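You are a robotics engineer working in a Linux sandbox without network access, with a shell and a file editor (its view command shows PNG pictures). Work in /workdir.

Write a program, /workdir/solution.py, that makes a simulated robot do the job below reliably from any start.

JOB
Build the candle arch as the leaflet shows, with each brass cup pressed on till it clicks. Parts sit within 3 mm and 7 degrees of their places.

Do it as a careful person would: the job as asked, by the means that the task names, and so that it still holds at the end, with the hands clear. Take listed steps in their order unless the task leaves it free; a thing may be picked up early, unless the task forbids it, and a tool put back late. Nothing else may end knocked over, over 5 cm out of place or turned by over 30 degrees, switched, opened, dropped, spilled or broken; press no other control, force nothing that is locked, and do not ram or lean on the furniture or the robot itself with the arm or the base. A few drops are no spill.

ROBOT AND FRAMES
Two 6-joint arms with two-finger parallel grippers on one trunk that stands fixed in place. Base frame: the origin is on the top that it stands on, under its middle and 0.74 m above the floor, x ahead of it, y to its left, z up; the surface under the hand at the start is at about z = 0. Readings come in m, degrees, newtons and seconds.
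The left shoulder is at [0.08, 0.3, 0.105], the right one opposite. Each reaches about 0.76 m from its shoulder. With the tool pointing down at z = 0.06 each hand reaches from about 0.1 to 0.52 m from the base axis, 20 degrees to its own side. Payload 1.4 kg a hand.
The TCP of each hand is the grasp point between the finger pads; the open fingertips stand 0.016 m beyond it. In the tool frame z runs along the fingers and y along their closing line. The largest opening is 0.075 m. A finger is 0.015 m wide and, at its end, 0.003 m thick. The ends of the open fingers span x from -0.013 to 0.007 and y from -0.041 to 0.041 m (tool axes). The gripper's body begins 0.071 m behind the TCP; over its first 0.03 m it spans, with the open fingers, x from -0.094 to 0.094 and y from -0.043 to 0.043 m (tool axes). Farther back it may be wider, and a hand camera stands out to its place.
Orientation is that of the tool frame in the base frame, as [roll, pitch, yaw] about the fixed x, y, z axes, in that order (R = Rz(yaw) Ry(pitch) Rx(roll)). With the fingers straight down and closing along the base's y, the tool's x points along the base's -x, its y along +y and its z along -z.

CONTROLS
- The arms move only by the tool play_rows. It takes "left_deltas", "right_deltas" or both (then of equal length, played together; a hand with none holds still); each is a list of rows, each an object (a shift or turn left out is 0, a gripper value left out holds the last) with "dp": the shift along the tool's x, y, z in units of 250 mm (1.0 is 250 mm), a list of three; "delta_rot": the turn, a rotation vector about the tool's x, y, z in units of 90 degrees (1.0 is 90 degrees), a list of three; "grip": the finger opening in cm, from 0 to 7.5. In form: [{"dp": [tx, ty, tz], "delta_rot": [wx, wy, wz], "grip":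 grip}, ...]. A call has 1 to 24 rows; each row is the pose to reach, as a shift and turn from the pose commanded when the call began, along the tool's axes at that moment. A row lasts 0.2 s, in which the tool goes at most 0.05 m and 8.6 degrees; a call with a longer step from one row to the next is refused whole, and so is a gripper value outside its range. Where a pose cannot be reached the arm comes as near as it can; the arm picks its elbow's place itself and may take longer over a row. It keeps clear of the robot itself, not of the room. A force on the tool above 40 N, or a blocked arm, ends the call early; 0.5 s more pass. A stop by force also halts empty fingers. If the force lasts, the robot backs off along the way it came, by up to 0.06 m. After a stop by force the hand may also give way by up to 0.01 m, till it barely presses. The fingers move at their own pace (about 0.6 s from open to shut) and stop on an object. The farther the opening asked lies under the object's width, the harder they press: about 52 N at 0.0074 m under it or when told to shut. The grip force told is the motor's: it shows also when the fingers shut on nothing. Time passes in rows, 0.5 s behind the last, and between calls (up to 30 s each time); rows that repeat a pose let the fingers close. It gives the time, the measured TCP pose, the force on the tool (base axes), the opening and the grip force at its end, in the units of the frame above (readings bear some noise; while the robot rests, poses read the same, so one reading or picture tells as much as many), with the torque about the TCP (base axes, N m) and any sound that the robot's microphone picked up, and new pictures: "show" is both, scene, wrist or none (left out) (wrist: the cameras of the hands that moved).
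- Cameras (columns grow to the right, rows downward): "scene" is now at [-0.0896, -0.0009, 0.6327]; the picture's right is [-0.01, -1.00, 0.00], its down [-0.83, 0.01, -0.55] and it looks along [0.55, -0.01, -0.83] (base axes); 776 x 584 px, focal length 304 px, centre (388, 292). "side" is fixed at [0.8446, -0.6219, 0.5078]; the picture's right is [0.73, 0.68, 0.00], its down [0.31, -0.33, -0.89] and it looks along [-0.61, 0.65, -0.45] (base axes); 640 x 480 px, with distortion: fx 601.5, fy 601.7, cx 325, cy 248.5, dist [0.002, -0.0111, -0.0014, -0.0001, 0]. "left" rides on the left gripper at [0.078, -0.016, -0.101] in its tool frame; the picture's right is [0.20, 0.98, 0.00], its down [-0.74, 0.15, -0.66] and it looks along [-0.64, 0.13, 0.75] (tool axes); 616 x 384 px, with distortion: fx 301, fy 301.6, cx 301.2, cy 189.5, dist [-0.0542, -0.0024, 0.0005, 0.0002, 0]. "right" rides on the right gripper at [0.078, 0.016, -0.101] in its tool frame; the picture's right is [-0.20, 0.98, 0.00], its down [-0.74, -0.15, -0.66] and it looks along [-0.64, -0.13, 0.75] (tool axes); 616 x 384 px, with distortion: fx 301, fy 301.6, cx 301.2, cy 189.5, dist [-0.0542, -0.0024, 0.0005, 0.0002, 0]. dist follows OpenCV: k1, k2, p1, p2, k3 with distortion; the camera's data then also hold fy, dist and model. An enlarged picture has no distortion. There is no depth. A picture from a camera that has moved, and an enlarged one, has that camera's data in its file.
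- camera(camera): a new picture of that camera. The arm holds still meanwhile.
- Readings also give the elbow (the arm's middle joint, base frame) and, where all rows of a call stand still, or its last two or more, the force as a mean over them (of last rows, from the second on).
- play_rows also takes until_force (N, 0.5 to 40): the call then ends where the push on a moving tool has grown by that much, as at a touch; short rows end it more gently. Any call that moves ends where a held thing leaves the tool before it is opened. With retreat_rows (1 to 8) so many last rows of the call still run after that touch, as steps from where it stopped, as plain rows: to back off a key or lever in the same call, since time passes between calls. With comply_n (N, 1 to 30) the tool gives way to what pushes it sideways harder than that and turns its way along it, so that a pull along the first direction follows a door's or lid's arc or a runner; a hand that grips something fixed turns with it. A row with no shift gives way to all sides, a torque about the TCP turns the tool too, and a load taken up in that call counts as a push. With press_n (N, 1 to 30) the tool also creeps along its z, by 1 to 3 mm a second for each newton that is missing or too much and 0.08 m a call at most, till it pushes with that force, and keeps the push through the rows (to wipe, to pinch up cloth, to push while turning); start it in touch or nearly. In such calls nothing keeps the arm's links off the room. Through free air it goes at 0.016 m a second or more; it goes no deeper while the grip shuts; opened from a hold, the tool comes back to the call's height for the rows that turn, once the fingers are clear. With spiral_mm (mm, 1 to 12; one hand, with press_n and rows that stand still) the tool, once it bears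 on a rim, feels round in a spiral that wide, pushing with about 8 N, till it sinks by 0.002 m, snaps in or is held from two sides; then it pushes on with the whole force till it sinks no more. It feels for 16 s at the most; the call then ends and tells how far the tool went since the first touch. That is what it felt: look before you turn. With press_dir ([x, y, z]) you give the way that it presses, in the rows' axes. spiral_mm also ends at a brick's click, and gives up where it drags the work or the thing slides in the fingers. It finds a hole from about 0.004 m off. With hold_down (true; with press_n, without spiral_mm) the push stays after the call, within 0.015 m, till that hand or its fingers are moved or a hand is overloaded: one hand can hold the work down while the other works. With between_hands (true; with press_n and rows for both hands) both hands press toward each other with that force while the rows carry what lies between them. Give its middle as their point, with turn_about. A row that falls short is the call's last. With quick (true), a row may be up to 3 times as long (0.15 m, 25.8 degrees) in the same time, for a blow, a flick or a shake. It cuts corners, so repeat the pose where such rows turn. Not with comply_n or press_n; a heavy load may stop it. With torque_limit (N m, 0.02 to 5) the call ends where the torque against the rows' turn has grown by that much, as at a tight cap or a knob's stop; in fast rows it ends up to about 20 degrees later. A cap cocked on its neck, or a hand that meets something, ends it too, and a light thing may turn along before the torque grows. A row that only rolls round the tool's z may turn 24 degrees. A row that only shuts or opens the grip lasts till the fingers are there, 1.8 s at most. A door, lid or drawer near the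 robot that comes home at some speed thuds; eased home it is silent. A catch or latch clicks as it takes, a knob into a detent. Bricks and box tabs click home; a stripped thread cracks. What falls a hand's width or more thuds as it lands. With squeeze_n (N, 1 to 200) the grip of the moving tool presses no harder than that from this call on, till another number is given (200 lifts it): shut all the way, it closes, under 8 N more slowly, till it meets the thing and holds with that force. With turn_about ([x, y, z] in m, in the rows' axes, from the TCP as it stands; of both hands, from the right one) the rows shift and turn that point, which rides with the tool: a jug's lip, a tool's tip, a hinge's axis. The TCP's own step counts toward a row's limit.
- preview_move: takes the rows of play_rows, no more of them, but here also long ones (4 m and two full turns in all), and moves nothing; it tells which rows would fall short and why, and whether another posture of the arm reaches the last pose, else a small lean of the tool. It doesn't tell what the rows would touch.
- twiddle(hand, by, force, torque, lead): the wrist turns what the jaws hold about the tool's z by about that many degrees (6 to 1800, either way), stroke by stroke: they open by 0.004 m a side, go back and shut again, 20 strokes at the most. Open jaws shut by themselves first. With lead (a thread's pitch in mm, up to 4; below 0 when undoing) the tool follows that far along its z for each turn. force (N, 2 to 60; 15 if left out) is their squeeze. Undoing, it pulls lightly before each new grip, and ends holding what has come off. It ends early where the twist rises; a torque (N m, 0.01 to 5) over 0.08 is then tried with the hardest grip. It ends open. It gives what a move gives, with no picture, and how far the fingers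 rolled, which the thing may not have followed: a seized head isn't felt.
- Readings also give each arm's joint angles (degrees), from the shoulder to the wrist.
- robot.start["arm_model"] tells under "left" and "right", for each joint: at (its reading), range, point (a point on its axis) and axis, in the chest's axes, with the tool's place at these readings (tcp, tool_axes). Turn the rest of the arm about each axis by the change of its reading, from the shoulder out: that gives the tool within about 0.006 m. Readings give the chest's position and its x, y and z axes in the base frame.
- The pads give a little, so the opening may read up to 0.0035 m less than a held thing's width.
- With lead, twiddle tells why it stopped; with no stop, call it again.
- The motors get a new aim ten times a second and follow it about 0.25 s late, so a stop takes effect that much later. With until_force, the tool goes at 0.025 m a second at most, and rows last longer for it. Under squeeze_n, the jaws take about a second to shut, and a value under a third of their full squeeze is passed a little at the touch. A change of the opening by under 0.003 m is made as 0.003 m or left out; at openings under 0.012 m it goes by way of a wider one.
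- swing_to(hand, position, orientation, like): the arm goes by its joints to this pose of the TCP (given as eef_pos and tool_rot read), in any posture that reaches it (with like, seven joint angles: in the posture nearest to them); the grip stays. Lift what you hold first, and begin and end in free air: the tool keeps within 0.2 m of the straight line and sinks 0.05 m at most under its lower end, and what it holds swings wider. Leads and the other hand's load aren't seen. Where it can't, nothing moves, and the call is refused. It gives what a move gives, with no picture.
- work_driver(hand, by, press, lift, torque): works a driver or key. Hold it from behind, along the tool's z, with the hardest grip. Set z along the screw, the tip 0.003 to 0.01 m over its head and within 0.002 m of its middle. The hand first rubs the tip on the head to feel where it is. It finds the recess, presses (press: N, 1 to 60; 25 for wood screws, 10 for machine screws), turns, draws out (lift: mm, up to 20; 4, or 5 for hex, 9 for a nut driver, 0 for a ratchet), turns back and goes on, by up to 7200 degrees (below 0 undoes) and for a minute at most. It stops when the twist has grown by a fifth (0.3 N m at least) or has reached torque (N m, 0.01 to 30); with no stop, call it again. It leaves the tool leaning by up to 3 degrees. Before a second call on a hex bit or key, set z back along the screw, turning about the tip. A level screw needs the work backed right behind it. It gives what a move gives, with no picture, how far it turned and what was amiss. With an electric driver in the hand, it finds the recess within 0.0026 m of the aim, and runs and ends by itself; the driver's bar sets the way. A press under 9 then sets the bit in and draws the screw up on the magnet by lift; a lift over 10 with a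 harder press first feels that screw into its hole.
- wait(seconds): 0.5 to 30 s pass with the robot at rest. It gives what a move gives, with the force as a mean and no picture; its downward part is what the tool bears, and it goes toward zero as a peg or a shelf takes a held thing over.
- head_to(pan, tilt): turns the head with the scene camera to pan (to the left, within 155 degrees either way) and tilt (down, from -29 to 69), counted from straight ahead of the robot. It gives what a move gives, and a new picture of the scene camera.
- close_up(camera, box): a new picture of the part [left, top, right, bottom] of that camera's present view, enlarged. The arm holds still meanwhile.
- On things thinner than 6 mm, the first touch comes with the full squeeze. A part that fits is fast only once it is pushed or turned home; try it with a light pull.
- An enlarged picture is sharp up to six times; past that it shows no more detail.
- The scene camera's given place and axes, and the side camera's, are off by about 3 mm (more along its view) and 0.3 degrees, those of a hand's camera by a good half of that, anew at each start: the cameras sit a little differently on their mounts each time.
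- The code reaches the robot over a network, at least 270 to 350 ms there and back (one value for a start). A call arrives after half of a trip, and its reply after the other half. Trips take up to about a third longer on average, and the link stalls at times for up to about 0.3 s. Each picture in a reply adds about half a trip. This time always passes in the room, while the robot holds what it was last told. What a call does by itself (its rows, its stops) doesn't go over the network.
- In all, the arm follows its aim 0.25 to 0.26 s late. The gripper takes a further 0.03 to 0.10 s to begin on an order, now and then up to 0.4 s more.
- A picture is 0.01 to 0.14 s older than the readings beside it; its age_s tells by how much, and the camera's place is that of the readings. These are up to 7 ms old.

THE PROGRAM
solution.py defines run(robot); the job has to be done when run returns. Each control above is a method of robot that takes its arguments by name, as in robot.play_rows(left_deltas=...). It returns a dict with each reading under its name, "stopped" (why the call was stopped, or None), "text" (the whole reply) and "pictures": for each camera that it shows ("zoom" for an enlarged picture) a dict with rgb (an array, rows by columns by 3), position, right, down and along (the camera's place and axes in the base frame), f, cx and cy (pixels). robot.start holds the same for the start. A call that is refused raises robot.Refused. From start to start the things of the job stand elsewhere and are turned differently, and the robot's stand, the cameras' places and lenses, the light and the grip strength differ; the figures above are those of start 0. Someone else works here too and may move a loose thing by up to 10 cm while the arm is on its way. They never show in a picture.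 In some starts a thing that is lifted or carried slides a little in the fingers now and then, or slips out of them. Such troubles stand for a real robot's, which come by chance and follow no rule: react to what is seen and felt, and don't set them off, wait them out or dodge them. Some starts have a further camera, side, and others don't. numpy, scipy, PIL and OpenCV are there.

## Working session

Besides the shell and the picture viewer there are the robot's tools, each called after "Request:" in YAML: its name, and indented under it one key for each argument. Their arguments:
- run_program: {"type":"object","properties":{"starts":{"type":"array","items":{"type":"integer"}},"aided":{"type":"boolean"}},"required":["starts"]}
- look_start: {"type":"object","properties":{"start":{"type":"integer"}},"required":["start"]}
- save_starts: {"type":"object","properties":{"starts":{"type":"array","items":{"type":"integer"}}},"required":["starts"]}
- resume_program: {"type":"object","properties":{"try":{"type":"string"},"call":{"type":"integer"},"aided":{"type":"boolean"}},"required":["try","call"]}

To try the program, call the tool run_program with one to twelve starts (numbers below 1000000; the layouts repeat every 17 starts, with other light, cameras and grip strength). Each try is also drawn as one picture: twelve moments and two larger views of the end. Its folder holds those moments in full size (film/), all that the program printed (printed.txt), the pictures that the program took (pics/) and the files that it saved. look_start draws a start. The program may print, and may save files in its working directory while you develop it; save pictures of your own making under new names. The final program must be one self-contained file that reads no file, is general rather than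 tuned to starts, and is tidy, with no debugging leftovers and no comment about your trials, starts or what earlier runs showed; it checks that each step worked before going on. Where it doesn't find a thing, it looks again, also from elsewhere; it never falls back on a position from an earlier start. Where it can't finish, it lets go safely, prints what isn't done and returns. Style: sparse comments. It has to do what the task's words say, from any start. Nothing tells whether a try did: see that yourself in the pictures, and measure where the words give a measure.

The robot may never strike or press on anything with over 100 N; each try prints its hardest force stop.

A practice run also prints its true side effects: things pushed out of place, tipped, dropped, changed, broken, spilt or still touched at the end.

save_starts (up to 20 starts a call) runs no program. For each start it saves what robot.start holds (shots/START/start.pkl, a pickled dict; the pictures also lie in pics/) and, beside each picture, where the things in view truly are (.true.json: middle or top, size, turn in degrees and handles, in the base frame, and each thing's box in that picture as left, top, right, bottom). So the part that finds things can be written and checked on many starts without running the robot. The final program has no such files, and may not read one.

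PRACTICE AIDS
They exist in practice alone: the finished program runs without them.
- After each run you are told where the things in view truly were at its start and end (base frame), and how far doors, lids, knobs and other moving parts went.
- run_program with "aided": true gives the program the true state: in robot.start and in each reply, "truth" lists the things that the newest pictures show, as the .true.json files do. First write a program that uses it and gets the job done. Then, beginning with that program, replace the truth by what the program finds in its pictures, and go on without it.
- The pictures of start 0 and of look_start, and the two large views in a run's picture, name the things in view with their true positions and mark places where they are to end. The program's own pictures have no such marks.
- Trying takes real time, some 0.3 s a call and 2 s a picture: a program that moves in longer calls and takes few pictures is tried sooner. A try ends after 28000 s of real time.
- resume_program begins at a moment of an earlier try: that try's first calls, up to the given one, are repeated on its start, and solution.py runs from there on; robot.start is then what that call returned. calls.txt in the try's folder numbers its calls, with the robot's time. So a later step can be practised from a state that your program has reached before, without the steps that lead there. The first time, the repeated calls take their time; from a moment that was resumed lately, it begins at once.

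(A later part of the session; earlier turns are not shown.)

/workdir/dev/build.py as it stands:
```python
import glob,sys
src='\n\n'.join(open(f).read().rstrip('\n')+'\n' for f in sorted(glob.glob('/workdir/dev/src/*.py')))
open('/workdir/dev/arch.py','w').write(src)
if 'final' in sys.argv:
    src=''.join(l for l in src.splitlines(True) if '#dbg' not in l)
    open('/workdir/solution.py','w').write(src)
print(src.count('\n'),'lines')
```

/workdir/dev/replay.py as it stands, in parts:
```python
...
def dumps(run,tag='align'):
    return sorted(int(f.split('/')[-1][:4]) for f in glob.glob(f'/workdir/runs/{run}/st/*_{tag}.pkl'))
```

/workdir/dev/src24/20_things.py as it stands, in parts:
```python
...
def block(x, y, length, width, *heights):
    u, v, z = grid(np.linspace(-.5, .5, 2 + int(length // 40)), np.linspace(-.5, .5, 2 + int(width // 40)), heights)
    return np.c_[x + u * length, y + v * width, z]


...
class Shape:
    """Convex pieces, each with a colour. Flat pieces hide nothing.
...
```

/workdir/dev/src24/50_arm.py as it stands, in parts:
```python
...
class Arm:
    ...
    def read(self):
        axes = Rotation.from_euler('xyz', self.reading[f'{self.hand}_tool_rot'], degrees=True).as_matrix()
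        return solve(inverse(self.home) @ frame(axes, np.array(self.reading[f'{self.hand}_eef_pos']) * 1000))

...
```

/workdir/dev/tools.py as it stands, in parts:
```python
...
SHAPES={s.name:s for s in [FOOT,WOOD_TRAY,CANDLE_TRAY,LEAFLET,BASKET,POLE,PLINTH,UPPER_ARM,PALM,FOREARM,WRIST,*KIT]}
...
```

```bash
cd /workdir; ls; cat solution.py; sed -n 1,60p dev/tools.py; cat dev/stress.py
```

```text
dev
pics
runs
shots
solution.py
start0
import sys
sys.path.insert(0,'/workdir/dev')
from stress import run
import sys,glob,time;sys.path.insert(0,'/workdir/dev')
import numpy as np,cv2,json
import arch as A
from arch import *
from rec import load
from mv import montage
np.set_printoptions(precision=2,suppress=True,linewidth=190)
K6=np.array([1,1,1,DEG,DEG,DEG])
NAMES={'candle arch foot':FOOT,'short column':SHORT,'medium column':MEDIUM,'tall column':TALL,'wooden heart':HEART,'wooden star':STAR,'arch candle':CANDLE,'brass candle cup':CUP}
def truths(L):
    T={}
    for n,k,r,t in L:
        if isinstance(r,dict):
            for x in r.get('truth',[]): T[x['name'],tuple(x['centre'])]=x
    return list(T.values())
def overlay(view,things,scale=1):
    d=Drawing(view,things);im=view.rgb[...,::-1].copy()
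    if scale!=1: im=cv2.resize(im,None,fx=scale,fy=scale,interpolation=cv2.INTER_CUBIC)
    key={};lab=np.array([key.setdefault((id(p[1]),p[2]),len(key)) for p in d.pieces]+[-1])
    idx=np.full(im.shape[:2],-1,np.int16)
    for k,p in enumerate(d.pieces): cv2.fillConvexPoly(idx,(((p[4]+.5)*scale-.5)*16).astype(np.int32),k,shift=4)
    lab=lab[idx];e=(lab!=np.roll(lab,-1,0))|(lab!=np.roll(lab,-1,1));im[e]=(255,255,0);return im
import copyreg
SHAPES={s.name:s for s in [FOOT,WOOD_TRAY,CANDLE_TRAY,LEAFLET,BASKET,POLE,PLINTH,UPPER_ARM,PALM,FOREARM,WRIST,*KIT]}
SHAPES.update({f'camera{k}':v for k,v in CAMERAS.items()});SHAPES['camera']=CAMERAS[1].__class__('camera','robot',[block(62,0,72,72,-84,-124)])
SHAPES.update({f'finger{k}':v for k,v in FINGERS.items()})
def get_shape(n): return SHAPES[n]
copyreg.pickle(Shape,lambda s:(get_shape,([k for k,v in SHAPES.items() if v is s][0],)))
def crops(views,things,at,size=45,px=200,plain=False):
    out=[]
    for v in views:
        u=v.project([at])[0];r=size*v.f/norm(point(v.pose)-at);k=px/(2*r)
        M=np.array([[k,0,px/2-k*u[0]],[0,k,px/2-k*u[1]]])
        im=cv2.warpAffine(v.rgb[...,::-1],M,(px,px),flags=cv2.INTER_CUBIC)
        if not plain:
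            d=Drawing(v,things);key={};lab=np.array([key.setdefault((id(p[1]),p[2]),len(key)) for p in d.pieces]+[-1]);idx=np.full((px,px),-1,np.int16)
            for j,p in enumerate(d.pieces): cv2.fillConvexPoly(idx,((p[4]*k+M[:,2])*16).clip(-1e6,1e6).astype(np.int32),j,shift=4)
            lab=lab[idx];im[(lab!=np.roll(lab,-1,0))|(lab!=np.roll(lab,-1,1))]=(255,255,0)
        out.append(im)
    return out
World.table=None
# practice only: false alarms after insertions and deliberate releases in mid-carry, to exercise the recovery code
import sys,traceback,random
sys.path.insert(0,'/workdir/dev')
import arch as A,rec2
def run(robot,p_drop=.14,p_alarm=.2):
    dev=rec2.start(robot);rnd=random.Random(int(abs(robot.start['left_eef_pos'][0])*1e5+abs(robot.start['right_eef_pos'][2])*1e7))
    play,leave=A.Arm.play,A.Job.leave
    def play2(arm,goals,*a,**k):
        if arm.load and len(goals)>6 and sys._getframe(1).f_code.co_name=='travel' and rnd.random()<p_drop:
            play(arm,goals[:max(1,int(len(goals)*rnd.uniform(.1,1.05)))]);name=arm.load.shape.name;A.print('Trying: TEST DROP',name,arm.load and A.point(arm.tool).round())
            load,arm.load=arm.load,None;arm.grip(arm.width+8);arm.grip(0);arm.load=load
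            raise A.Trouble(f'the {name} left the fingers')
        return play(arm,goals,*a,**k)
    def leave2(job,arm,pose,*sunk):
        part=leave(job,arm,pose,*sunk)
        if sunk and rnd.random()<p_alarm:
            job.world.forget(part);raise A.Trouble('TEST ALARM '+part.shape.name)
        return part
    A.Arm.play,A.Job.leave=play2,leave2
    try: A.run(dev)
    except Exception:
        t=traceback.format_exc();open('crash.txt','w').write(t);print('CRASH',dev.n,*[l for l in t.splitlines() if '^^' not in l][-3:],sep='\n')
```

```bash
cd /workdir; ls runs | tail -30
```

```text
035_start207
035_start209
035_start218
035_start219
035_start226
035_start236
036_start221
036_start222
036_start227
036_start231
036_start237
036_start247
037_start248
037_start249
037_start250
037_start251
037_start252
037_start254
038_start255
038_start256
038_start257
038_start258
038_start261
038_start262
040_start275
040_start277
040_start278
040_start279
040_start283
040_start286
```

```bash
cd /workdir; python3 - <<'E'
import re
p='dev/tools.py';s=open(p).read()
s=s.replace("copyreg.pickle(Shape,lambda s:(get_shape,([k for k,v in SHAPES.items() if v is s][0],)))",
"""def make_shape(d):
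    s=Shape.__new__(Shape);s.__dict__.update(d);return s
def reduce_shape(s):
    k=[k for k,v in SHAPES.items() if v is s]
    return (get_shape,(k[0],)) if k else (make_shape,(s.__dict__,))
copyreg.pickle(Shape,reduce_shape)""")
open(p,'w').write(s)
E
cat dev/rec2.py; sed -n 1,80p dev/src/20_things.py; grep -n "def table_top" -A32 dev/src/60_world.py
```

```text
# dev robot: records calls, dumps the job's state before each align, draws overlays, compares with the truth
import pickle,os,cv2,numpy as np,builtins
from rec import Rec
import tools as T,arch as A
from arch import *
A.View.__getstate__=lambda s:{k:v for k,v in s.__dict__.items() if k not in('rgb','light','maps')}
class Dev(Rec):
    k=0;truth=[]
    def __reduce__(s): return (int,())
    def __getattr__(s,n):
        if n.startswith('__'): raise AttributeError
        f=Rec.__getattr__(s,n)
        def call(**kw):
            r=f(**kw)
            if r.get('truth'): s.truth=(r['truth']+s.truth)[:len(r['truth'])+(len(s.last) if n=='close_up' and s.was=='camera' else 0)];s.last=r['truth']
            s.was=n
            return r
        return call
    def dump(s,tag,*x):
        os.makedirs('st',exist_ok=True)
        for a in x[0].arms: a.reading={k:v for k,v in a.reading.items() if k!='pictures'}
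        pickle.dump(x,open(f'st/{s.n:04d}_{tag}.pkl','wb'))
    def snap(s,job,arm,fit,part):
        a,b=T.overlay(fit.views[0],fit.scene,1.5),T.overlay(fit.views[1],fit.scene,1)
        cv2.imwrite(f'fit_c{s.n}.jpg',np.hstack([a,b[:576]]),[cv2.IMWRITE_JPEG_QUALITY,88])
        A.print(f'    [fit c{s.n}]',compare(job,arm,part,s.truth))
def compare(job,arm,part,truth):
    F=[t for t in truth if 'foot' in t['name']]
    if part is None or not F: return ''
    H=44 if part.shape is CANDLE else part.shape.height/2;c=point(part.pose,z=H)+np.array(F[0]['centre'])*1000-point(job.foot.pose,z=14)
    C=[t for t in truth if T.NAMES[t['name']] is part.shape and norm(np.array(t['centre'])*1000-c)<25]
    if not C: return ''
    t=min(C,key=lambda t:norm(np.array(t['centre'])*1000-c))
    return f"true-est {((np.array(t['centre'])*1000-c)@turn(Z,heading(arm.tool,Y)-np.pi/2)[:3,:3]).round(1)} tilt {t['tilt']} est {round(lean(part.pose)/DEG)}"
def start(robot):
    np.set_printoptions(suppress=True,linewidth=200,legacy='1.25')
    dev=Dev(robot);f=open('dbg.txt','w',buffering=1)
    def log(*a):
        builtins.print(f'c{dev.n}',*a,file=f)
        if str(a[0]).startswith(('Trying','Not done','The candle')): builtins.print(f'c{dev.n}',*a)
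    A.print=log
    for name in('align','review','survey'):
        def wrap(g,name=name):
            def h(s,*a):
                dev.dump(name,s,*a);return g(s,*a)
            return h
        setattr(A.Job,name,wrap(getattr(A.Job,name)))
    return dev
# ---------------------------------------------------------------- shapes

def turned(*profile, x=0, y=0):
    a = np.arange(24) * 15 * DEG
    return np.vstack([np.c_[x + r * np.cos(a), y + r * np.sin(a), np.full(24, z)] for r, z in profile])


def block(x, y, length, width, *heights):
    u, v, z = grid(np.linspace(-.5, .5, 2 + int(length // 40)), np.linspace(-.5, .5, 2 + int(width // 40)), heights)
    return np.c_[x + u * length, y + v * width, z]


def plate(outline):
    return np.array([(x, y, z) for x, z in outline for y in (-6, 6)], float)


def solid(points):
    """Middle, half sizes and corner radius of the box or cylinder around the points."""
    middle, half = (points.max(0) + points.min(0)) / 2, np.ptp(points, axis=0) / 2
    radius = half[0] * (norm((points - middle)[:, :2]).max() < half[0] + .1)
    return middle, half - (radius, radius, 0), radius


class Shape:
    """Convex pieces, each with a colour. Flat pieces hide nothing.

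    A part can rest at the tilts in `rests`, and be gripped at each (height, width, spin) in `grips`.
    """

    def __init__(self, name, colour, pieces, flat=(), rests=(), grips=(), spins=36):
        self.name, self.colour, self.flat = name, colour, len(flat)
        self.pieces = list(flat) + [piece if isinstance(piece, tuple) else (colour, piece) for piece in pieces]
        self.points = np.vstack([points for _, points in self.pieces])
        self.height = self.points[:, 2].max()
        self.size = norm(self.points - (0, 0, self.height / 2)).max()
        self.solids = [solid(points) for colour, points in self.pieces if colour not in ('hole', 'bore')]
        self.balls = np.array([(*middle[:2], z, half[:2].max() + radius) for middle, half, radius in self.solids
                               for z in np.linspace(middle[2] - half[2], middle[2] + half[2], 2 + int(half[2] / 8))])
        skin = [np.vstack([points, (points + np.roll(points, 24, 0)) / 2]) for colour, points in self.pieces if colour != 'beech']
        skin = np.vstack([.93 * points + .07 * points.mean(0) for points in skin])
        self.skin = skin[np.linspace(0, len(skin) - 1, 71).astype(int)]
        self.rests, self.grips = np.array(rests) * DEG, grips
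        self.spins = turn(Z, np.arange(spins) * 2 * np.pi / spins)


def column(name, n, heights):
    return Shape(f'{name} column', 'red', [('beech', turned((4.5, 0), (6, 3), (6, 16))),
                                           turned((11, 16), (11, 20.5), (7.8, 22.5)),
                                           turned((7.8, 22.5), (11, 29), (11, n - 19), (7.8, n - 13)),
                                           turned((7.8, n - 13), (11, n - 11), (11, n - 7)),
                                           ('beech', turned((4.5, n - 7), (4.5, n - 2), (3.2, n)))],
                 rests=(0, 90), grips=[(height, 22, 0) for height in (*heights, n - 10, 22)])


def star_pieces():
    a = np.arange(12) * 36 * DEG
    r = np.where(np.arange(12) % 2, 12, 24)
    rim = np.c_[r * np.sin(a), 38 + r * np.cos(a)]
    return [TAB, plate([(-3.8, 16), (3.8, 16), (-3.8, 28), (3.8, 28)])] + \
        [plate([(0, 38), *rim[k:k + 3]]) for k in range(1, 10, 2)]


def heart_pieces():
    a = np.arange(16) * 22.5 * DEG
    lobe = [(0, 18), (8, 18), *np.c_[10.5 + 10.5 * np.cos(a), 41.5 + 10.5 * np.sin(a)]]
    return [TAB, plate([(-8, 16), (8, 16), (-8, 20), (8, 20)]), plate(lobe), plate(lobe) * (-1, 1, 1)]


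TAB = np.vstack([block(0, 0, 13, 9, 0), block(0, 0, 16, 12, 3, 16)])
SHORT, MEDIUM, TALL = column('short', 54, (33, 39)), column('medium', 78, (45, 57, 34)), column('tall', 104, (62, 82, 42))
COLUMNS = SHORT, MEDIUM, TALL
STAR = Shape('star', 'yellow', star_pieces(), rests=(0, 90), grips=[(36, 12, 0), (45.4, 45.7, 90)], spins=2)
HEART = Shape('heart', 'white', heart_pieces(), rests=(0, 90), grips=[(33, 12, 0), (41.5, 42, 90)], spins=2)
CUP = Shape('cup', 'brass', [('wall', turned((10, 0), (10, 9))), turned((20, 9), (20, 10.5)),
                             ('wall', turned((13, 10.5), (13, 26.5))), ('bore', turned((10.5, 26.5)))],
            rests=(0, 48, 113, 180), grips=[(22, 26, 0), (20, 26, 0), (2.5, 20, 0)])
CANDLE = Shape('candle', 'white', [turned((8.5, 0), (10, 3), (10, 76), (7, 81), (2, 84))],
               rests=(0, 90), grips=[(height, 20, 0) for height in (48, 64, 34, 16)])
KIT = {STAR: 1, HEART: 2, SHORT: 2, MEDIUM: 2, TALL: 1, CUP: 5, CANDLE: 5}

45:def table_top(view):
46-    """The rectangle around the light wood in a view from above."""
47-    x, y = np.meshgrid(np.arange(-300, 900, 7.), np.arange(-1100, 1100, 7.))
48-    uv = view.project(np.dstack([x, y, 0 * x]))
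49-    wood = view.shows(uv) & (view.looks('wood', uv) > .4) & (sample(view.rgb, uv)[..., 0] > 90)
50-    wood = cv2.morphologyEx(wood.astype(np.uint8), cv2.MORPH_OPEN, np.ones((9, 9))) > 0
51-    middle, size, angle = cv2.minAreaRect(np.c_[x[wood], y[wood]].astype(np.float32))
52-    return Thing(Shape('table', 'wood', [], [('wood', block(0, 0, *size, 0))]), shift(*middle) @ turn(Z, angle * DEG))
53-
54-
55-def evidence(view, colour, known):
56-    """Per pixel: 1 in part-sized patches of the colour that no known thing explains, -2 for another colour in plain sight."""
57-    def widened(mask, size, how=cv2.MORPH_DILATE):
58-        return cv2.morphologyEx(mask.astype(np.uint8), how, np.ones((int(size * view.f / view.pose[2, 3] / 2) * 2 + 1,) * 2)) > 0
59-    drawing = Drawing(view, known)
60-    explained = drawing.mask(lambda thing, shown: shown in ALIKE[colour] + ('robot', 'other'))
61-    unsure = drawing.mask(lambda thing, shown: not thing.shape.flat) | (view.maps['white'] > .4)
62-    image = 3 * ramp(view.maps[colour].astype(np.float32), .1, .7) - 2
63-    unsure |= widened(image > 0, 18, cv2.MORPH_CLOSE) & (colour == 'red')
64-    image[unsure] = np.maximum(image[unsure], 0)
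65-    # Beyond the table, the floor looks white.
66-    image[widened(explained | (drawing.index < 0) & (colour == 'white'), 3)] = 0
67-    patches = (image > 0) & ~widened(widened(image > 0, 60, cv2.MORPH_OPEN), 60)
68-    image[(image > 0) & ~widened(patches, 4, cv2.MORPH_OPEN)] = 0
69-    u, v = np.meshgrid(*map(np.arange, view.size), sparse=True)
70-    x, y = (u - view.centre[0]) / view.f, (v - view.centre[1]) / view.f
71-    steep = -(x * view.pose[2, 0] + y * view.pose[2, 1] + view.pose[2, 2]) / np.sqrt(1 + x * x + y * y)
72-    return np.pad(image * ramp(steep, .35, .55), 1)
73-
74-
75-def weigh(images, points):
76-    """The evidence of all views for each point."""
77-    total = 0
```

```bash
cd /workdir; export OMP_NUM_THREADS=1 OPENBLAS_NUM_THREADS=1; python3 dev/build.py; cd dev; python3 -c "
import tools as T,arch as A,pickle
s=A.Shape('table','wood',[],[('wood',A.block(0,0,100,100,0))])
print(pickle.loads(pickle.dumps([s,A.CUP]))[0].name)"
```

```text
1758 lines
table
```

Request:
run_program:
  starts: [278,277,275,279,283,286]
  aided: true

```text
start 278: the program ran to its end; ended at 2326 s after 1102 calls; force stops 0; side effects: none; picture: runs/041_start278/film.png
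truly, at the start (base frame, m): candle arch foot middle [0.343, -0.173, 0.014], turned -100.0 degrees; short column middle [0.471, 0.296, 0.011], turned -19.0 degrees; medium column middle [0.401, 0.152, 0.047], turned 132.0 degrees; tall column middle [0.343, 0.146, 0.06], turned -93.0 degrees; medium column middle [0.245, 0.227, 0.047], turned 161.0 degrees; short column middle [0.399, 0.227, 0.035], turned 81.0 degrees; wooden heart middle [0.279, 0.229, 0.034], turned -93.0 degrees; wooden star middle [0.275, 0.15, 0.039], turned -93.0 degrees; wooden heart middle [0.27, 0.07, 0.034], turned -93.0 degrees; arch candle middle [0.41, -0.389, 0.052], turned -90.0 degrees; arch candle middle [0.41, -0.437, 0.052], turned -90.0 degrees; arch candle middle [0.41, -0.485, 0.052], turned -90.0 degrees; arch candle middle [0.41, -0.533, 0.052], turned -90.0 degrees; arch candle middle [0.41, -0.581, 0.052], turned -90.0 degrees; brass candle cup middle [0.233, -0.355, 0.014], turned -86.0 degrees; brass candle cup middle [0.246, -0.515, 0.022], turned -100.0 degrees
truly, at the end (base frame, m): candle arch foot middle [0.344, -0.173, 0.014], turned -100.0 degrees; short column middle [0.339, -0.294, 0.039], turned 45.0 degrees; medium column middle [0.371, -0.117, 0.051], turned 88.0 degrees; tall column middle [0.36, -0.176, 0.064], turned -153.0 degrees; medium column middle [0.35, -0.235, 0.051], turned -107.0 degrees; short column middle [0.382, -0.058, 0.039], turned 55.0 degrees; wooden heart middle [0.301, -0.257, 0.04], turned -100.0 degrees; wooden star middle [0.317, -0.168, 0.045], turned -100.0 degrees; wooden heart middle [0.333, -0.08, 0.04], turned -100.0 degrees; arch candle middle [0.41, -0.389, 0.052], turned -91.0 degrees; arch candle middle [0.41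, -0.437, 0.052], turned -90.0 degrees; arch candle middle [0.41, -0.485, 0.052], turned -90.0 degrees; arch candle middle [0.41, -0.533, 0.052], turned -90.0 degrees; arch candle middle [0.41, -0.581, 0.052], turned -90.0 degrees; brass candle cup middle [0.169, -0.161, 0.014], turned -85.0 degrees; brass candle cup middle [0.339, -0.294, 0.072], turned -131.0 degrees
c54 Trying: TEST DROP star [216.   0. 276.]
c56 Trying again: the star left the fingers.
c97 Trying again: the star left the fingers.
c176 Trying again: the star does not go in.
c212 Trying again: the star is not where it was.
c215 Trying: TEST DROP star [468. 260. 209.]
c217 Trying again: the star left the fingers.
c319 Trying: TEST DROP heart [246. 163. 203.]
c321 Trying again: the heart left the fingers.
c380 Trying again: the heart sits badly in the fingers.
c423 Trying: TEST DROP heart [248. -10. 202.]
c425 Trying again: the heart left the fingers.
c512 Trying again: TEST ALARM short column.
c536 Trying: TEST DROP medium column [347. -83. 180.]
c538 Trying again: the medium column left the fingers.
c576 Trying again: TEST ALARM medium column.
c597 Trying again: the medium column left the fingers.
c716 Trying: TEST DROP cup [ 293. -290.  191.]
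c718 Trying again: the cup left the fingers.
c751 Trying again: TEST ALARM cup.
c819 Trying: TEST DROP cup [ 282. -304.  164.]
c821 Trying again: the cup left the fingers.
c898 Trying again: a cup cannot be found.
c968 Trying again: the fingers met something on the way to the cup.
c972 Trying again: the right arm was stopped: stopped in row 18 (right hand): the arm was blocked; the commanded pose is now the measured one.
c983 Trying again: the fingers met something on the way to the cup.
c997 Trying again: the fingers met something on the way to the cup.
c1011 Trying again: the fingers met something on the way to the cup.
c1026 Trying again: the fingers met something on the way to the cup.
c1040 Trying again: the fingers met something on the way to the cup.
c1083 Trying again: the cup is not where it was.
c1102 Not done: placing a cup, placing a candle, placing a candle, placing a candle, placing a candle, placing a candle

start 277: the program ran to its end; ended at 1944 s after 905 calls; force stops 0; side effects: none; picture: runs/041_start277/film.png
truly, at the start (base frame, m): candle arch foot middle [0.341, 0.042, 0.014], turned -94.0 degrees; short column middle [0.395, 0.23, 0.035], turned 19.0 degrees; medium column middle [0.437, 0.433, 0.047], turned 41.0 degrees; tall column middle [0.34, 0.345, 0.06], turned -90.0 degrees; medium column middle [0.411, 0.345, 0.047], turned -170.0 degrees; short column middle [0.228, 0.47, 0.027], turned 173.0 degrees; wooden heart middle [0.272, 0.425, 0.034], turned -90.0 degrees; wooden star middle [0.272, 0.345, 0.039], turned -90.0 degrees; wooden heart middle [0.272, 0.265, 0.034], turned -90.0 degrees; arch candle middle [0.41, -0.189, 0.052], turned -90.0 degrees; arch candle middle [0.41, -0.237, 0.052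], turned -90.0 degrees; arch candle middle [0.41, -0.285, 0.052], turned -90.0 degrees; arch candle middle [0.41, -0.333, 0.052], turned -90.0 degrees; arch candle middle [0.41, -0.381, 0.052], turned -90.0 degrees; brass candle cup middle [0.324, -0.168, 0.022], turned -148.0 degrees; brass candle cup middle [0.181, -0.306, 0.014], turned 130.0 degrees
truly, at the end (base frame, m): candle arch foot middle [0.345, 0.039, 0.014], turned -94.0 degrees; short column middle [0.37, 0.158, 0.039], turned 58.0 degrees; medium column middle [0.463, -0.032, 0.011], turned -49.0 degrees; tall column middle [0.361, 0.038, 0.064], turned -107.0 degrees; medium column middle [0.366, 0.098, 0.051], turned -179.0 degrees; short column middle [0.144, -0.174, 0.013], turned 109.0 degrees; wooden heart middle [0.323, 0.131, 0.04], turned 87.0 degrees; wooden star middle [0.318, 0.041, 0.045], turned 87.0 degrees; wooden heart middle [0.312, -0.049, 0.04], turned -93.0 degrees; arch candle middle [0.41, -0.19, 0.052], turned -89.0 degrees; arch candle middle [0.41, -0.238, 0.052], turned -90.0 degrees; arch candle middle [0.403, -0.282, 0.053], turned -91.0 degrees; arch candle middle [0.41, -0.334, 0.052], turned -90.0 degrees; arch candle middle [0.41, -0.382, 0.052], turned -90.0 degrees; brass candle cup middle [0.37, 0.158, 0.072], turned -78.0 degrees; brass candle cup middle [0.375, -0.418, 0.017], turned -73.0 degrees
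c121 Trying: TEST DROP short column [308. 183. 210.]
c123 Trying again: the short column left the fingers.
c142 Trying: TEST DROP short column [355. 172. 117.]
c144 Trying again: the short column left the fingers.
c417 Trying again: the medium column is not where it was.
c420 Trying: TEST DROP cup [ 407. -286.  215.]
c422 Trying again: the cup left the fingers.
c510 Trying again: the right hand does not get to its place.
c635 Trying again: the fingers missed the heart.
c683 Trying again: the fingers met something on the way to the heart.
c722 Trying again: the fingers met something on the way to the heart.
c820 Trying again: the heart does not go in.
c823 Trying: TEST DROP heart [283.  23. 200.]
c825 Trying again: the heart left the fingers.
c898 Trying: TEST DROP short column [179. -83. 161.]
c900 Trying again: the short column left the fingers.
c905 Not done: placing a short column, placing a medium column, placing a cup, placing a cup, placing a cup, placing a candle, placing a candle, placing a candle, placing a candle, placing a candle

start 275: the program ran to its end; ended at 1342 s after 728 calls; force stops 0; side effects: none; picture: runs/041_start275/film.png
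truly, at the start (base frame, m): candle arch foot middle [0.293, 0.02, 0.014], turned 178.0 degrees; short column middle [0.387, 0.346, 0.035], turned -168.0 degrees; medium column middle [0.423, 0.445, 0.047], turned -69.0 degrees; tall column middle [0.34, 0.345, 0.06], turned -90.0 degrees; medium column middle [0.246, 0.215, 0.039], turned -106.0 degrees; short column middle [0.313, 0.447, 0.035], turned 31.0 degrees; wooden heart middle [0.272, 0.425, 0.034], turned -90.0 degrees; wooden star middle [0.272, 0.345, 0.039], turned -90.0 degrees; wooden heart middle [0.272, 0.265, 0.034], turned -90.0 degrees; arch candle middle [0.41, -0.189, 0.052], turned -90.0 degrees; arch candle middle [0.41, -0.237, 0.052], turned -90.0 degrees; arch candle middle [0.41, -0.285, 0.052], turned -90.0 degrees; arch candle middle [0.41, -0.333, 0.052], turned -90.0 degrees; arch candle middle [0.41, -0.381, 0.052], turned -90.0 degrees; brass candle cup middle [0.236, -0.191, 0.022], turned -54.0 degrees; brass candle cup middle [0.214, -0.357, 0.014], turned 114.0 degrees
truly, at the end (base frame, m): candle arch foot middle [0.294, 0.019, 0.014], turned 178.0 degrees; short column middle [0.173, 0.006, 0.039], turned 164.0 degrees; medium column middle [0.233, 0.003, 0.051], turned -106.0 degrees; tall column middle [0.293, 0.002, 0.064], turned -122.0 degrees; medium column middle [0.353, 0.0, 0.051], turned -141.0 degrees; short column middle [0.413, -0.002, 0.039], turned -14.0 degrees; wooden heart middle [0.204, 0.049, 0.04], turned -3.0 degrees; wooden star middle [0.294, 0.046, 0.045], turned 178.0 degrees; wooden heart middle [0.384, 0.043, 0.04], turned -2.0 degrees; arch candle middle [0.353, 0.0, 0.138], turned -73.0 degrees; arch candle middle [0.173, 0.006,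 0.113], turned -52.0 degrees; arch candle middle [0.413, -0.002, 0.113], turned -61.0 degrees; arch candle middle [0.233, 0.004, 0.138], turned 8.0 degrees; arch candle middle [0.293, 0.002, 0.163], turned 9.0 degrees; brass candle cup middle [0.173, 0.006, 0.072], turned -115.0 degrees; brass candle cup middle [0.233, 0.003, 0.097], turned 14.0 degrees
c75 Trying: TEST DROP heart [340. 215. 218.]
c77 Trying again: the heart left the fingers.
c209 Trying again: TEST ALARM short column.
c294 Trying again: TEST ALARM tall column.
c357 Trying again: the cup is not where it was.
c476 Trying again: TEST ALARM cup.
c590 Trying: TEST DROP candle [ 285. -152.  177.]
c592 Trying again: the candle left the fingers.
c713 Trying again: TEST ALARM candle.
c728 The candle arch is built.

start 279: the program ran to its end; ended at 1211 s after 686 calls; force stops 0; side effects: none; picture: runs/041_start279/film.png
truly, at the start (base frame, m): candle arch foot middle [0.322, 0.143, 0.014], turned -90.0 degrees; short column middle [0.413, 0.509, 0.035], turned 19.0 degrees; medium column middle [0.343, 0.329, 0.047], turned 9.0 degrees; tall column middle [0.34, 0.445, 0.06], turned -90.0 degrees; medium column middle [0.287, 0.604, 0.011], turned -172.0 degrees; short column middle [0.408, 0.449, 0.035], turned -95.0 degrees; wooden heart middle [0.272, 0.525, 0.034], turned -90.0 degrees; wooden star middle [0.272, 0.445, 0.039], turned -90.0 degrees; wooden heart middle [0.272, 0.365, 0.034], turned -90.0 degrees; arch candle middle [0.41, -0.089, 0.052], turned -90.0 degrees; arch candle middle [0.41, -0.137, 0.052], turned -90.0 degrees; arch candle middle [0.41, -0.185, 0.052], turned -90.0 degrees; arch candle middle [0.41, -0.233, 0.052], turned -90.0 degrees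; arch candle middle [0.41, -0.281, 0.052], turned -90.0 degrees; brass candle cup middle [0.291, -0.082, 0.022], turned -166.0 degrees; brass candle cup middle [0.268, -0.185, 0.022], turned -90.0 degrees
truly, at the end (base frame, m): candle arch foot middle [0.322, 0.142, 0.014], turned -90.0 degrees; short column middle [0.338, 0.022, 0.039], turned -38.0 degrees; medium column middle [0.339, 0.202, 0.051], turned -19.0 degrees; tall column middle [0.339, 0.143, 0.064], turned -121.0 degrees; medium column middle [0.339, 0.083, 0.051], turned 94.0 degrees; short column middle [0.34, 0.262, 0.039], turned -129.0 degrees; wooden heart middle [0.294, 0.053, 0.04], turned 90.0 degrees; wooden star middle [0.295, 0.143, 0.045], turned -90.0 degrees; wooden heart middle [0.295, 0.232, 0.04], turned -89.0 degrees; arch candle middle [0.34, 0.262, 0.113], turned -50.0 degrees; arch candle middle [0.339, 0.202, 0.138], turned -50.0 degrees; arch candle middle [0.339, 0.143, 0.163], turned -52.0 degrees; arch candle middle [0.339, 0.083, 0.138], turned -41.0 degrees; arch candle middle [0.339, 0.022, 0.113], turned 1.0 degrees; brass candle cup middle [0.338, 0.022, 0.072], turned -163.0 degrees; brass candle cup middle [0.339, 0.083, 0.097], turned -46.0 degrees
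c130 Trying again: TEST ALARM heart.
c244 Trying again: TEST ALARM medium column.
c283 Trying again: TEST ALARM tall column.
c478 Trying again: TEST ALARM cup.
c561 Trying again: TEST ALARM candle.
c627 Trying again: TEST ALARM candle.
c670 Trying again: TEST ALARM candle.
c686 The candle arch is built.

start 283: the program ran to its end; ended at 2571 s after 743 calls; force stops 0; side effects: none; picture: runs/041_start283/film.png
truly, at the start (base frame, m): candle arch foot middle [0.298, 0.219, 0.014], turned 134.0 degrees; short column middle [0.369, 0.605, 0.035], turned 71.0 degrees; medium column middle [0.384, 0.469, 0.047], turned -3.0 degrees; tall column middle [0.341, 0.541, 0.06], turned -96.0 degrees; medium column middle [0.391, 0.427, 0.047], turned 41.0 degrees; short column middle [0.401, 0.65, 0.035], turned 83.0 degrees; wooden heart middle [0.282, 0.628, 0.034], turned -96.0 degrees; wooden star middle [0.274, 0.548, 0.039], turned -96.0 degrees; wooden heart middle [0.265, 0.469, 0.034], turned -96.0 degrees; arch candle middle [0.4, 0.031, 0.052], turned -86.0 degrees; arch candle middle [0.403, -0.017, 0.052], turned -86.0 degrees; arch candle middle [0.407, -0.065, 0.052], turned -86.0 degrees; arch candle middle [0.411, -0.113, 0.052], turned -86.0 degrees; arch candle middle [0.415, -0.16, 0.052], turned -86.0 degrees; brass candle cup middle [0.259, 0.006, 0.022], turned -86.0 degrees; brass candle cup middle [0.091, -0.076, 0.014], turned 120.0 degrees
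truly, at the end (base frame, m): candle arch foot middle [0.298, 0.219, 0.014], turned 134.0 degrees; short column middle [0.369, 0.606, 0.035], turned 71.0 degrees; medium column middle [0.384, 0.469, 0.047], turned -3.0 degrees; tall column middle [0.341, 0.541, 0.06], turned -96.0 degrees; medium column middle [0.39, 0.427, 0.047], turned 41.0 degrees; short column middle [0.401, 0.65, 0.035], turned 83.0 degrees; wooden heart middle [0.381, 0.174, 0.04], turned 134.0 degrees; wooden star middle [0.318, 0.238, 0.045], turned 134.0 degrees; wooden heart middle [0.114, 0.388, 0.006], turned -8.0 degrees; arch candle middle [0.4, 0.031, 0.052], turned -86.0 degrees; arch candle middle [0.403, -0.017, 0.052], turned -86.0 degrees; arch candle middle [0.407, -0.065, 0.052], turned -86.0 degrees; arch candle middle [0.411, -0.113, 0.052], turned -86.0 degrees; arch candle middle [0.415, -0.16, 0.052], turned -86.0 degrees; brass candle cup middle [0.259, 0.006, 0.022], turned -86.0 degrees; brass candle cup middle [0.091, -0.076, 0.014], turned 120.0 degrees
c75 Trying: TEST DROP heart [250. 484. 229.]
c77 Trying again: the heart left the fingers.
c168 Trying again: a heart cannot be found.
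c246 Trying again: a heart cannot be found.
c311 Trying again: a heart cannot be found.
c367 Trying again: a heart cannot be found.
c433 Trying again: a heart cannot be found.
c515 Trying again: a heart cannot be found.
c597 Trying again: a heart cannot be found.
c661 Trying again: a heart cannot be found.
c740 Trying again: a heart cannot be found.
c743 Not done: placing a heart, placing a short column, placing a short column, placing a medium column, placing a medium column, placing a tall column, placing a cup, placing a cup, placing a cup, placing a cup, placing a cup, placing a candle, placing a candle, placing a candle, placing a candle, placing a candle

start 286: the program ran to its end; ended at 1273 s after 674 calls; force stops 0; side effects: none; picture: runs/041_start286/film.png
truly, at the start (base frame, m): candle arch foot middle [0.3, 0.129, 0.014], turned -9.0 degrees; short column middle [0.368, 0.299, 0.035], turned 155.0 degrees; medium column middle [0.484, 0.438, 0.011], turned 89.0 degrees; tall column middle [0.34, 0.345, 0.06], turned -90.0 degrees; medium column middle [0.309, 0.422, 0.047], turned 11.0 degrees; short column middle [0.374, 0.232, 0.035], turned -72.0 degrees; wooden heart middle [0.272, 0.425, 0.034], turned -90.0 degrees; wooden star middle [0.272, 0.345, 0.039], turned -90.0 degrees; wooden heart middle [0.272, 0.265, 0.034], turned -90.0 degrees; arch candle middle [0.41, -0.189, 0.052], turned -90.0 degrees; arch candle middle [0.41, -0.237, 0.052], turned -90.0 degrees; arch candle middle [0.41, -0.285, 0.052], turned -90.0 degrees; arch candle middle [0.41, -0.333, 0.052], turned -90.0 degrees; arch candle middle [0.41, -0.381, 0.052], turned -90.0 degrees; brass candle cup middle [0.242, -0.181, 0.022], turned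 86.0 degrees; brass candle cup middle [0.236, -0.28, 0.022], turned -66.0 degrees
truly, at the end (base frame, m): candle arch foot middle [0.3, 0.128, 0.014], turned -9.0 degrees; short column middle [0.184, 0.164, 0.039], turned 143.0 degrees; medium column middle [0.362, 0.136, 0.051], turned 103.0 degrees; tall column middle [0.303, 0.145, 0.064], turned -115.0 degrees; medium column middle [0.243, 0.155, 0.051], turned 42.0 degrees; short column middle [0.422, 0.127, 0.039], turned -87.0 degrees; wooden heart middle [0.385, 0.088, 0.04], turned 171.0 degrees; wooden star middle [0.296, 0.102, 0.045], turned 171.0 degrees; wooden heart middle [0.207, 0.116, 0.04], turned 171.0 degrees; arch candle middle [0.362, 0.136, 0.138], turned -57.0 degrees; arch candle middle [0.243, 0.155, 0.138], turned -29.0 degrees; arch candle middle [0.422, 0.127, 0.113], turned -48.0 degrees; arch candle middle [0.184, 0.164, 0.113], turned 12.0 degrees; arch candle middle [0.303, 0.145, 0.163], turned 177.0 degrees; brass candle cup middle [0.184, 0.164, 0.072], turned 81.0 degrees; brass candle cup middle [0.243, 0.155, 0.097], turned -39.0 degrees
c112 Trying again: TEST ALARM heart.
c178 Trying: TEST DROP medium column [253. 151. 131.]
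c180 Trying again: the medium column left the fingers.
c470 Trying again: TEST ALARM cup.
c547 Trying again: TEST ALARM candle.
c621 Trying: TEST DROP candle [ 417. -264.  213.]
c623 Trying again: the candle left the fingers.
c659 Trying again: TEST ALARM candle.
c674 The candle arch is built.
```

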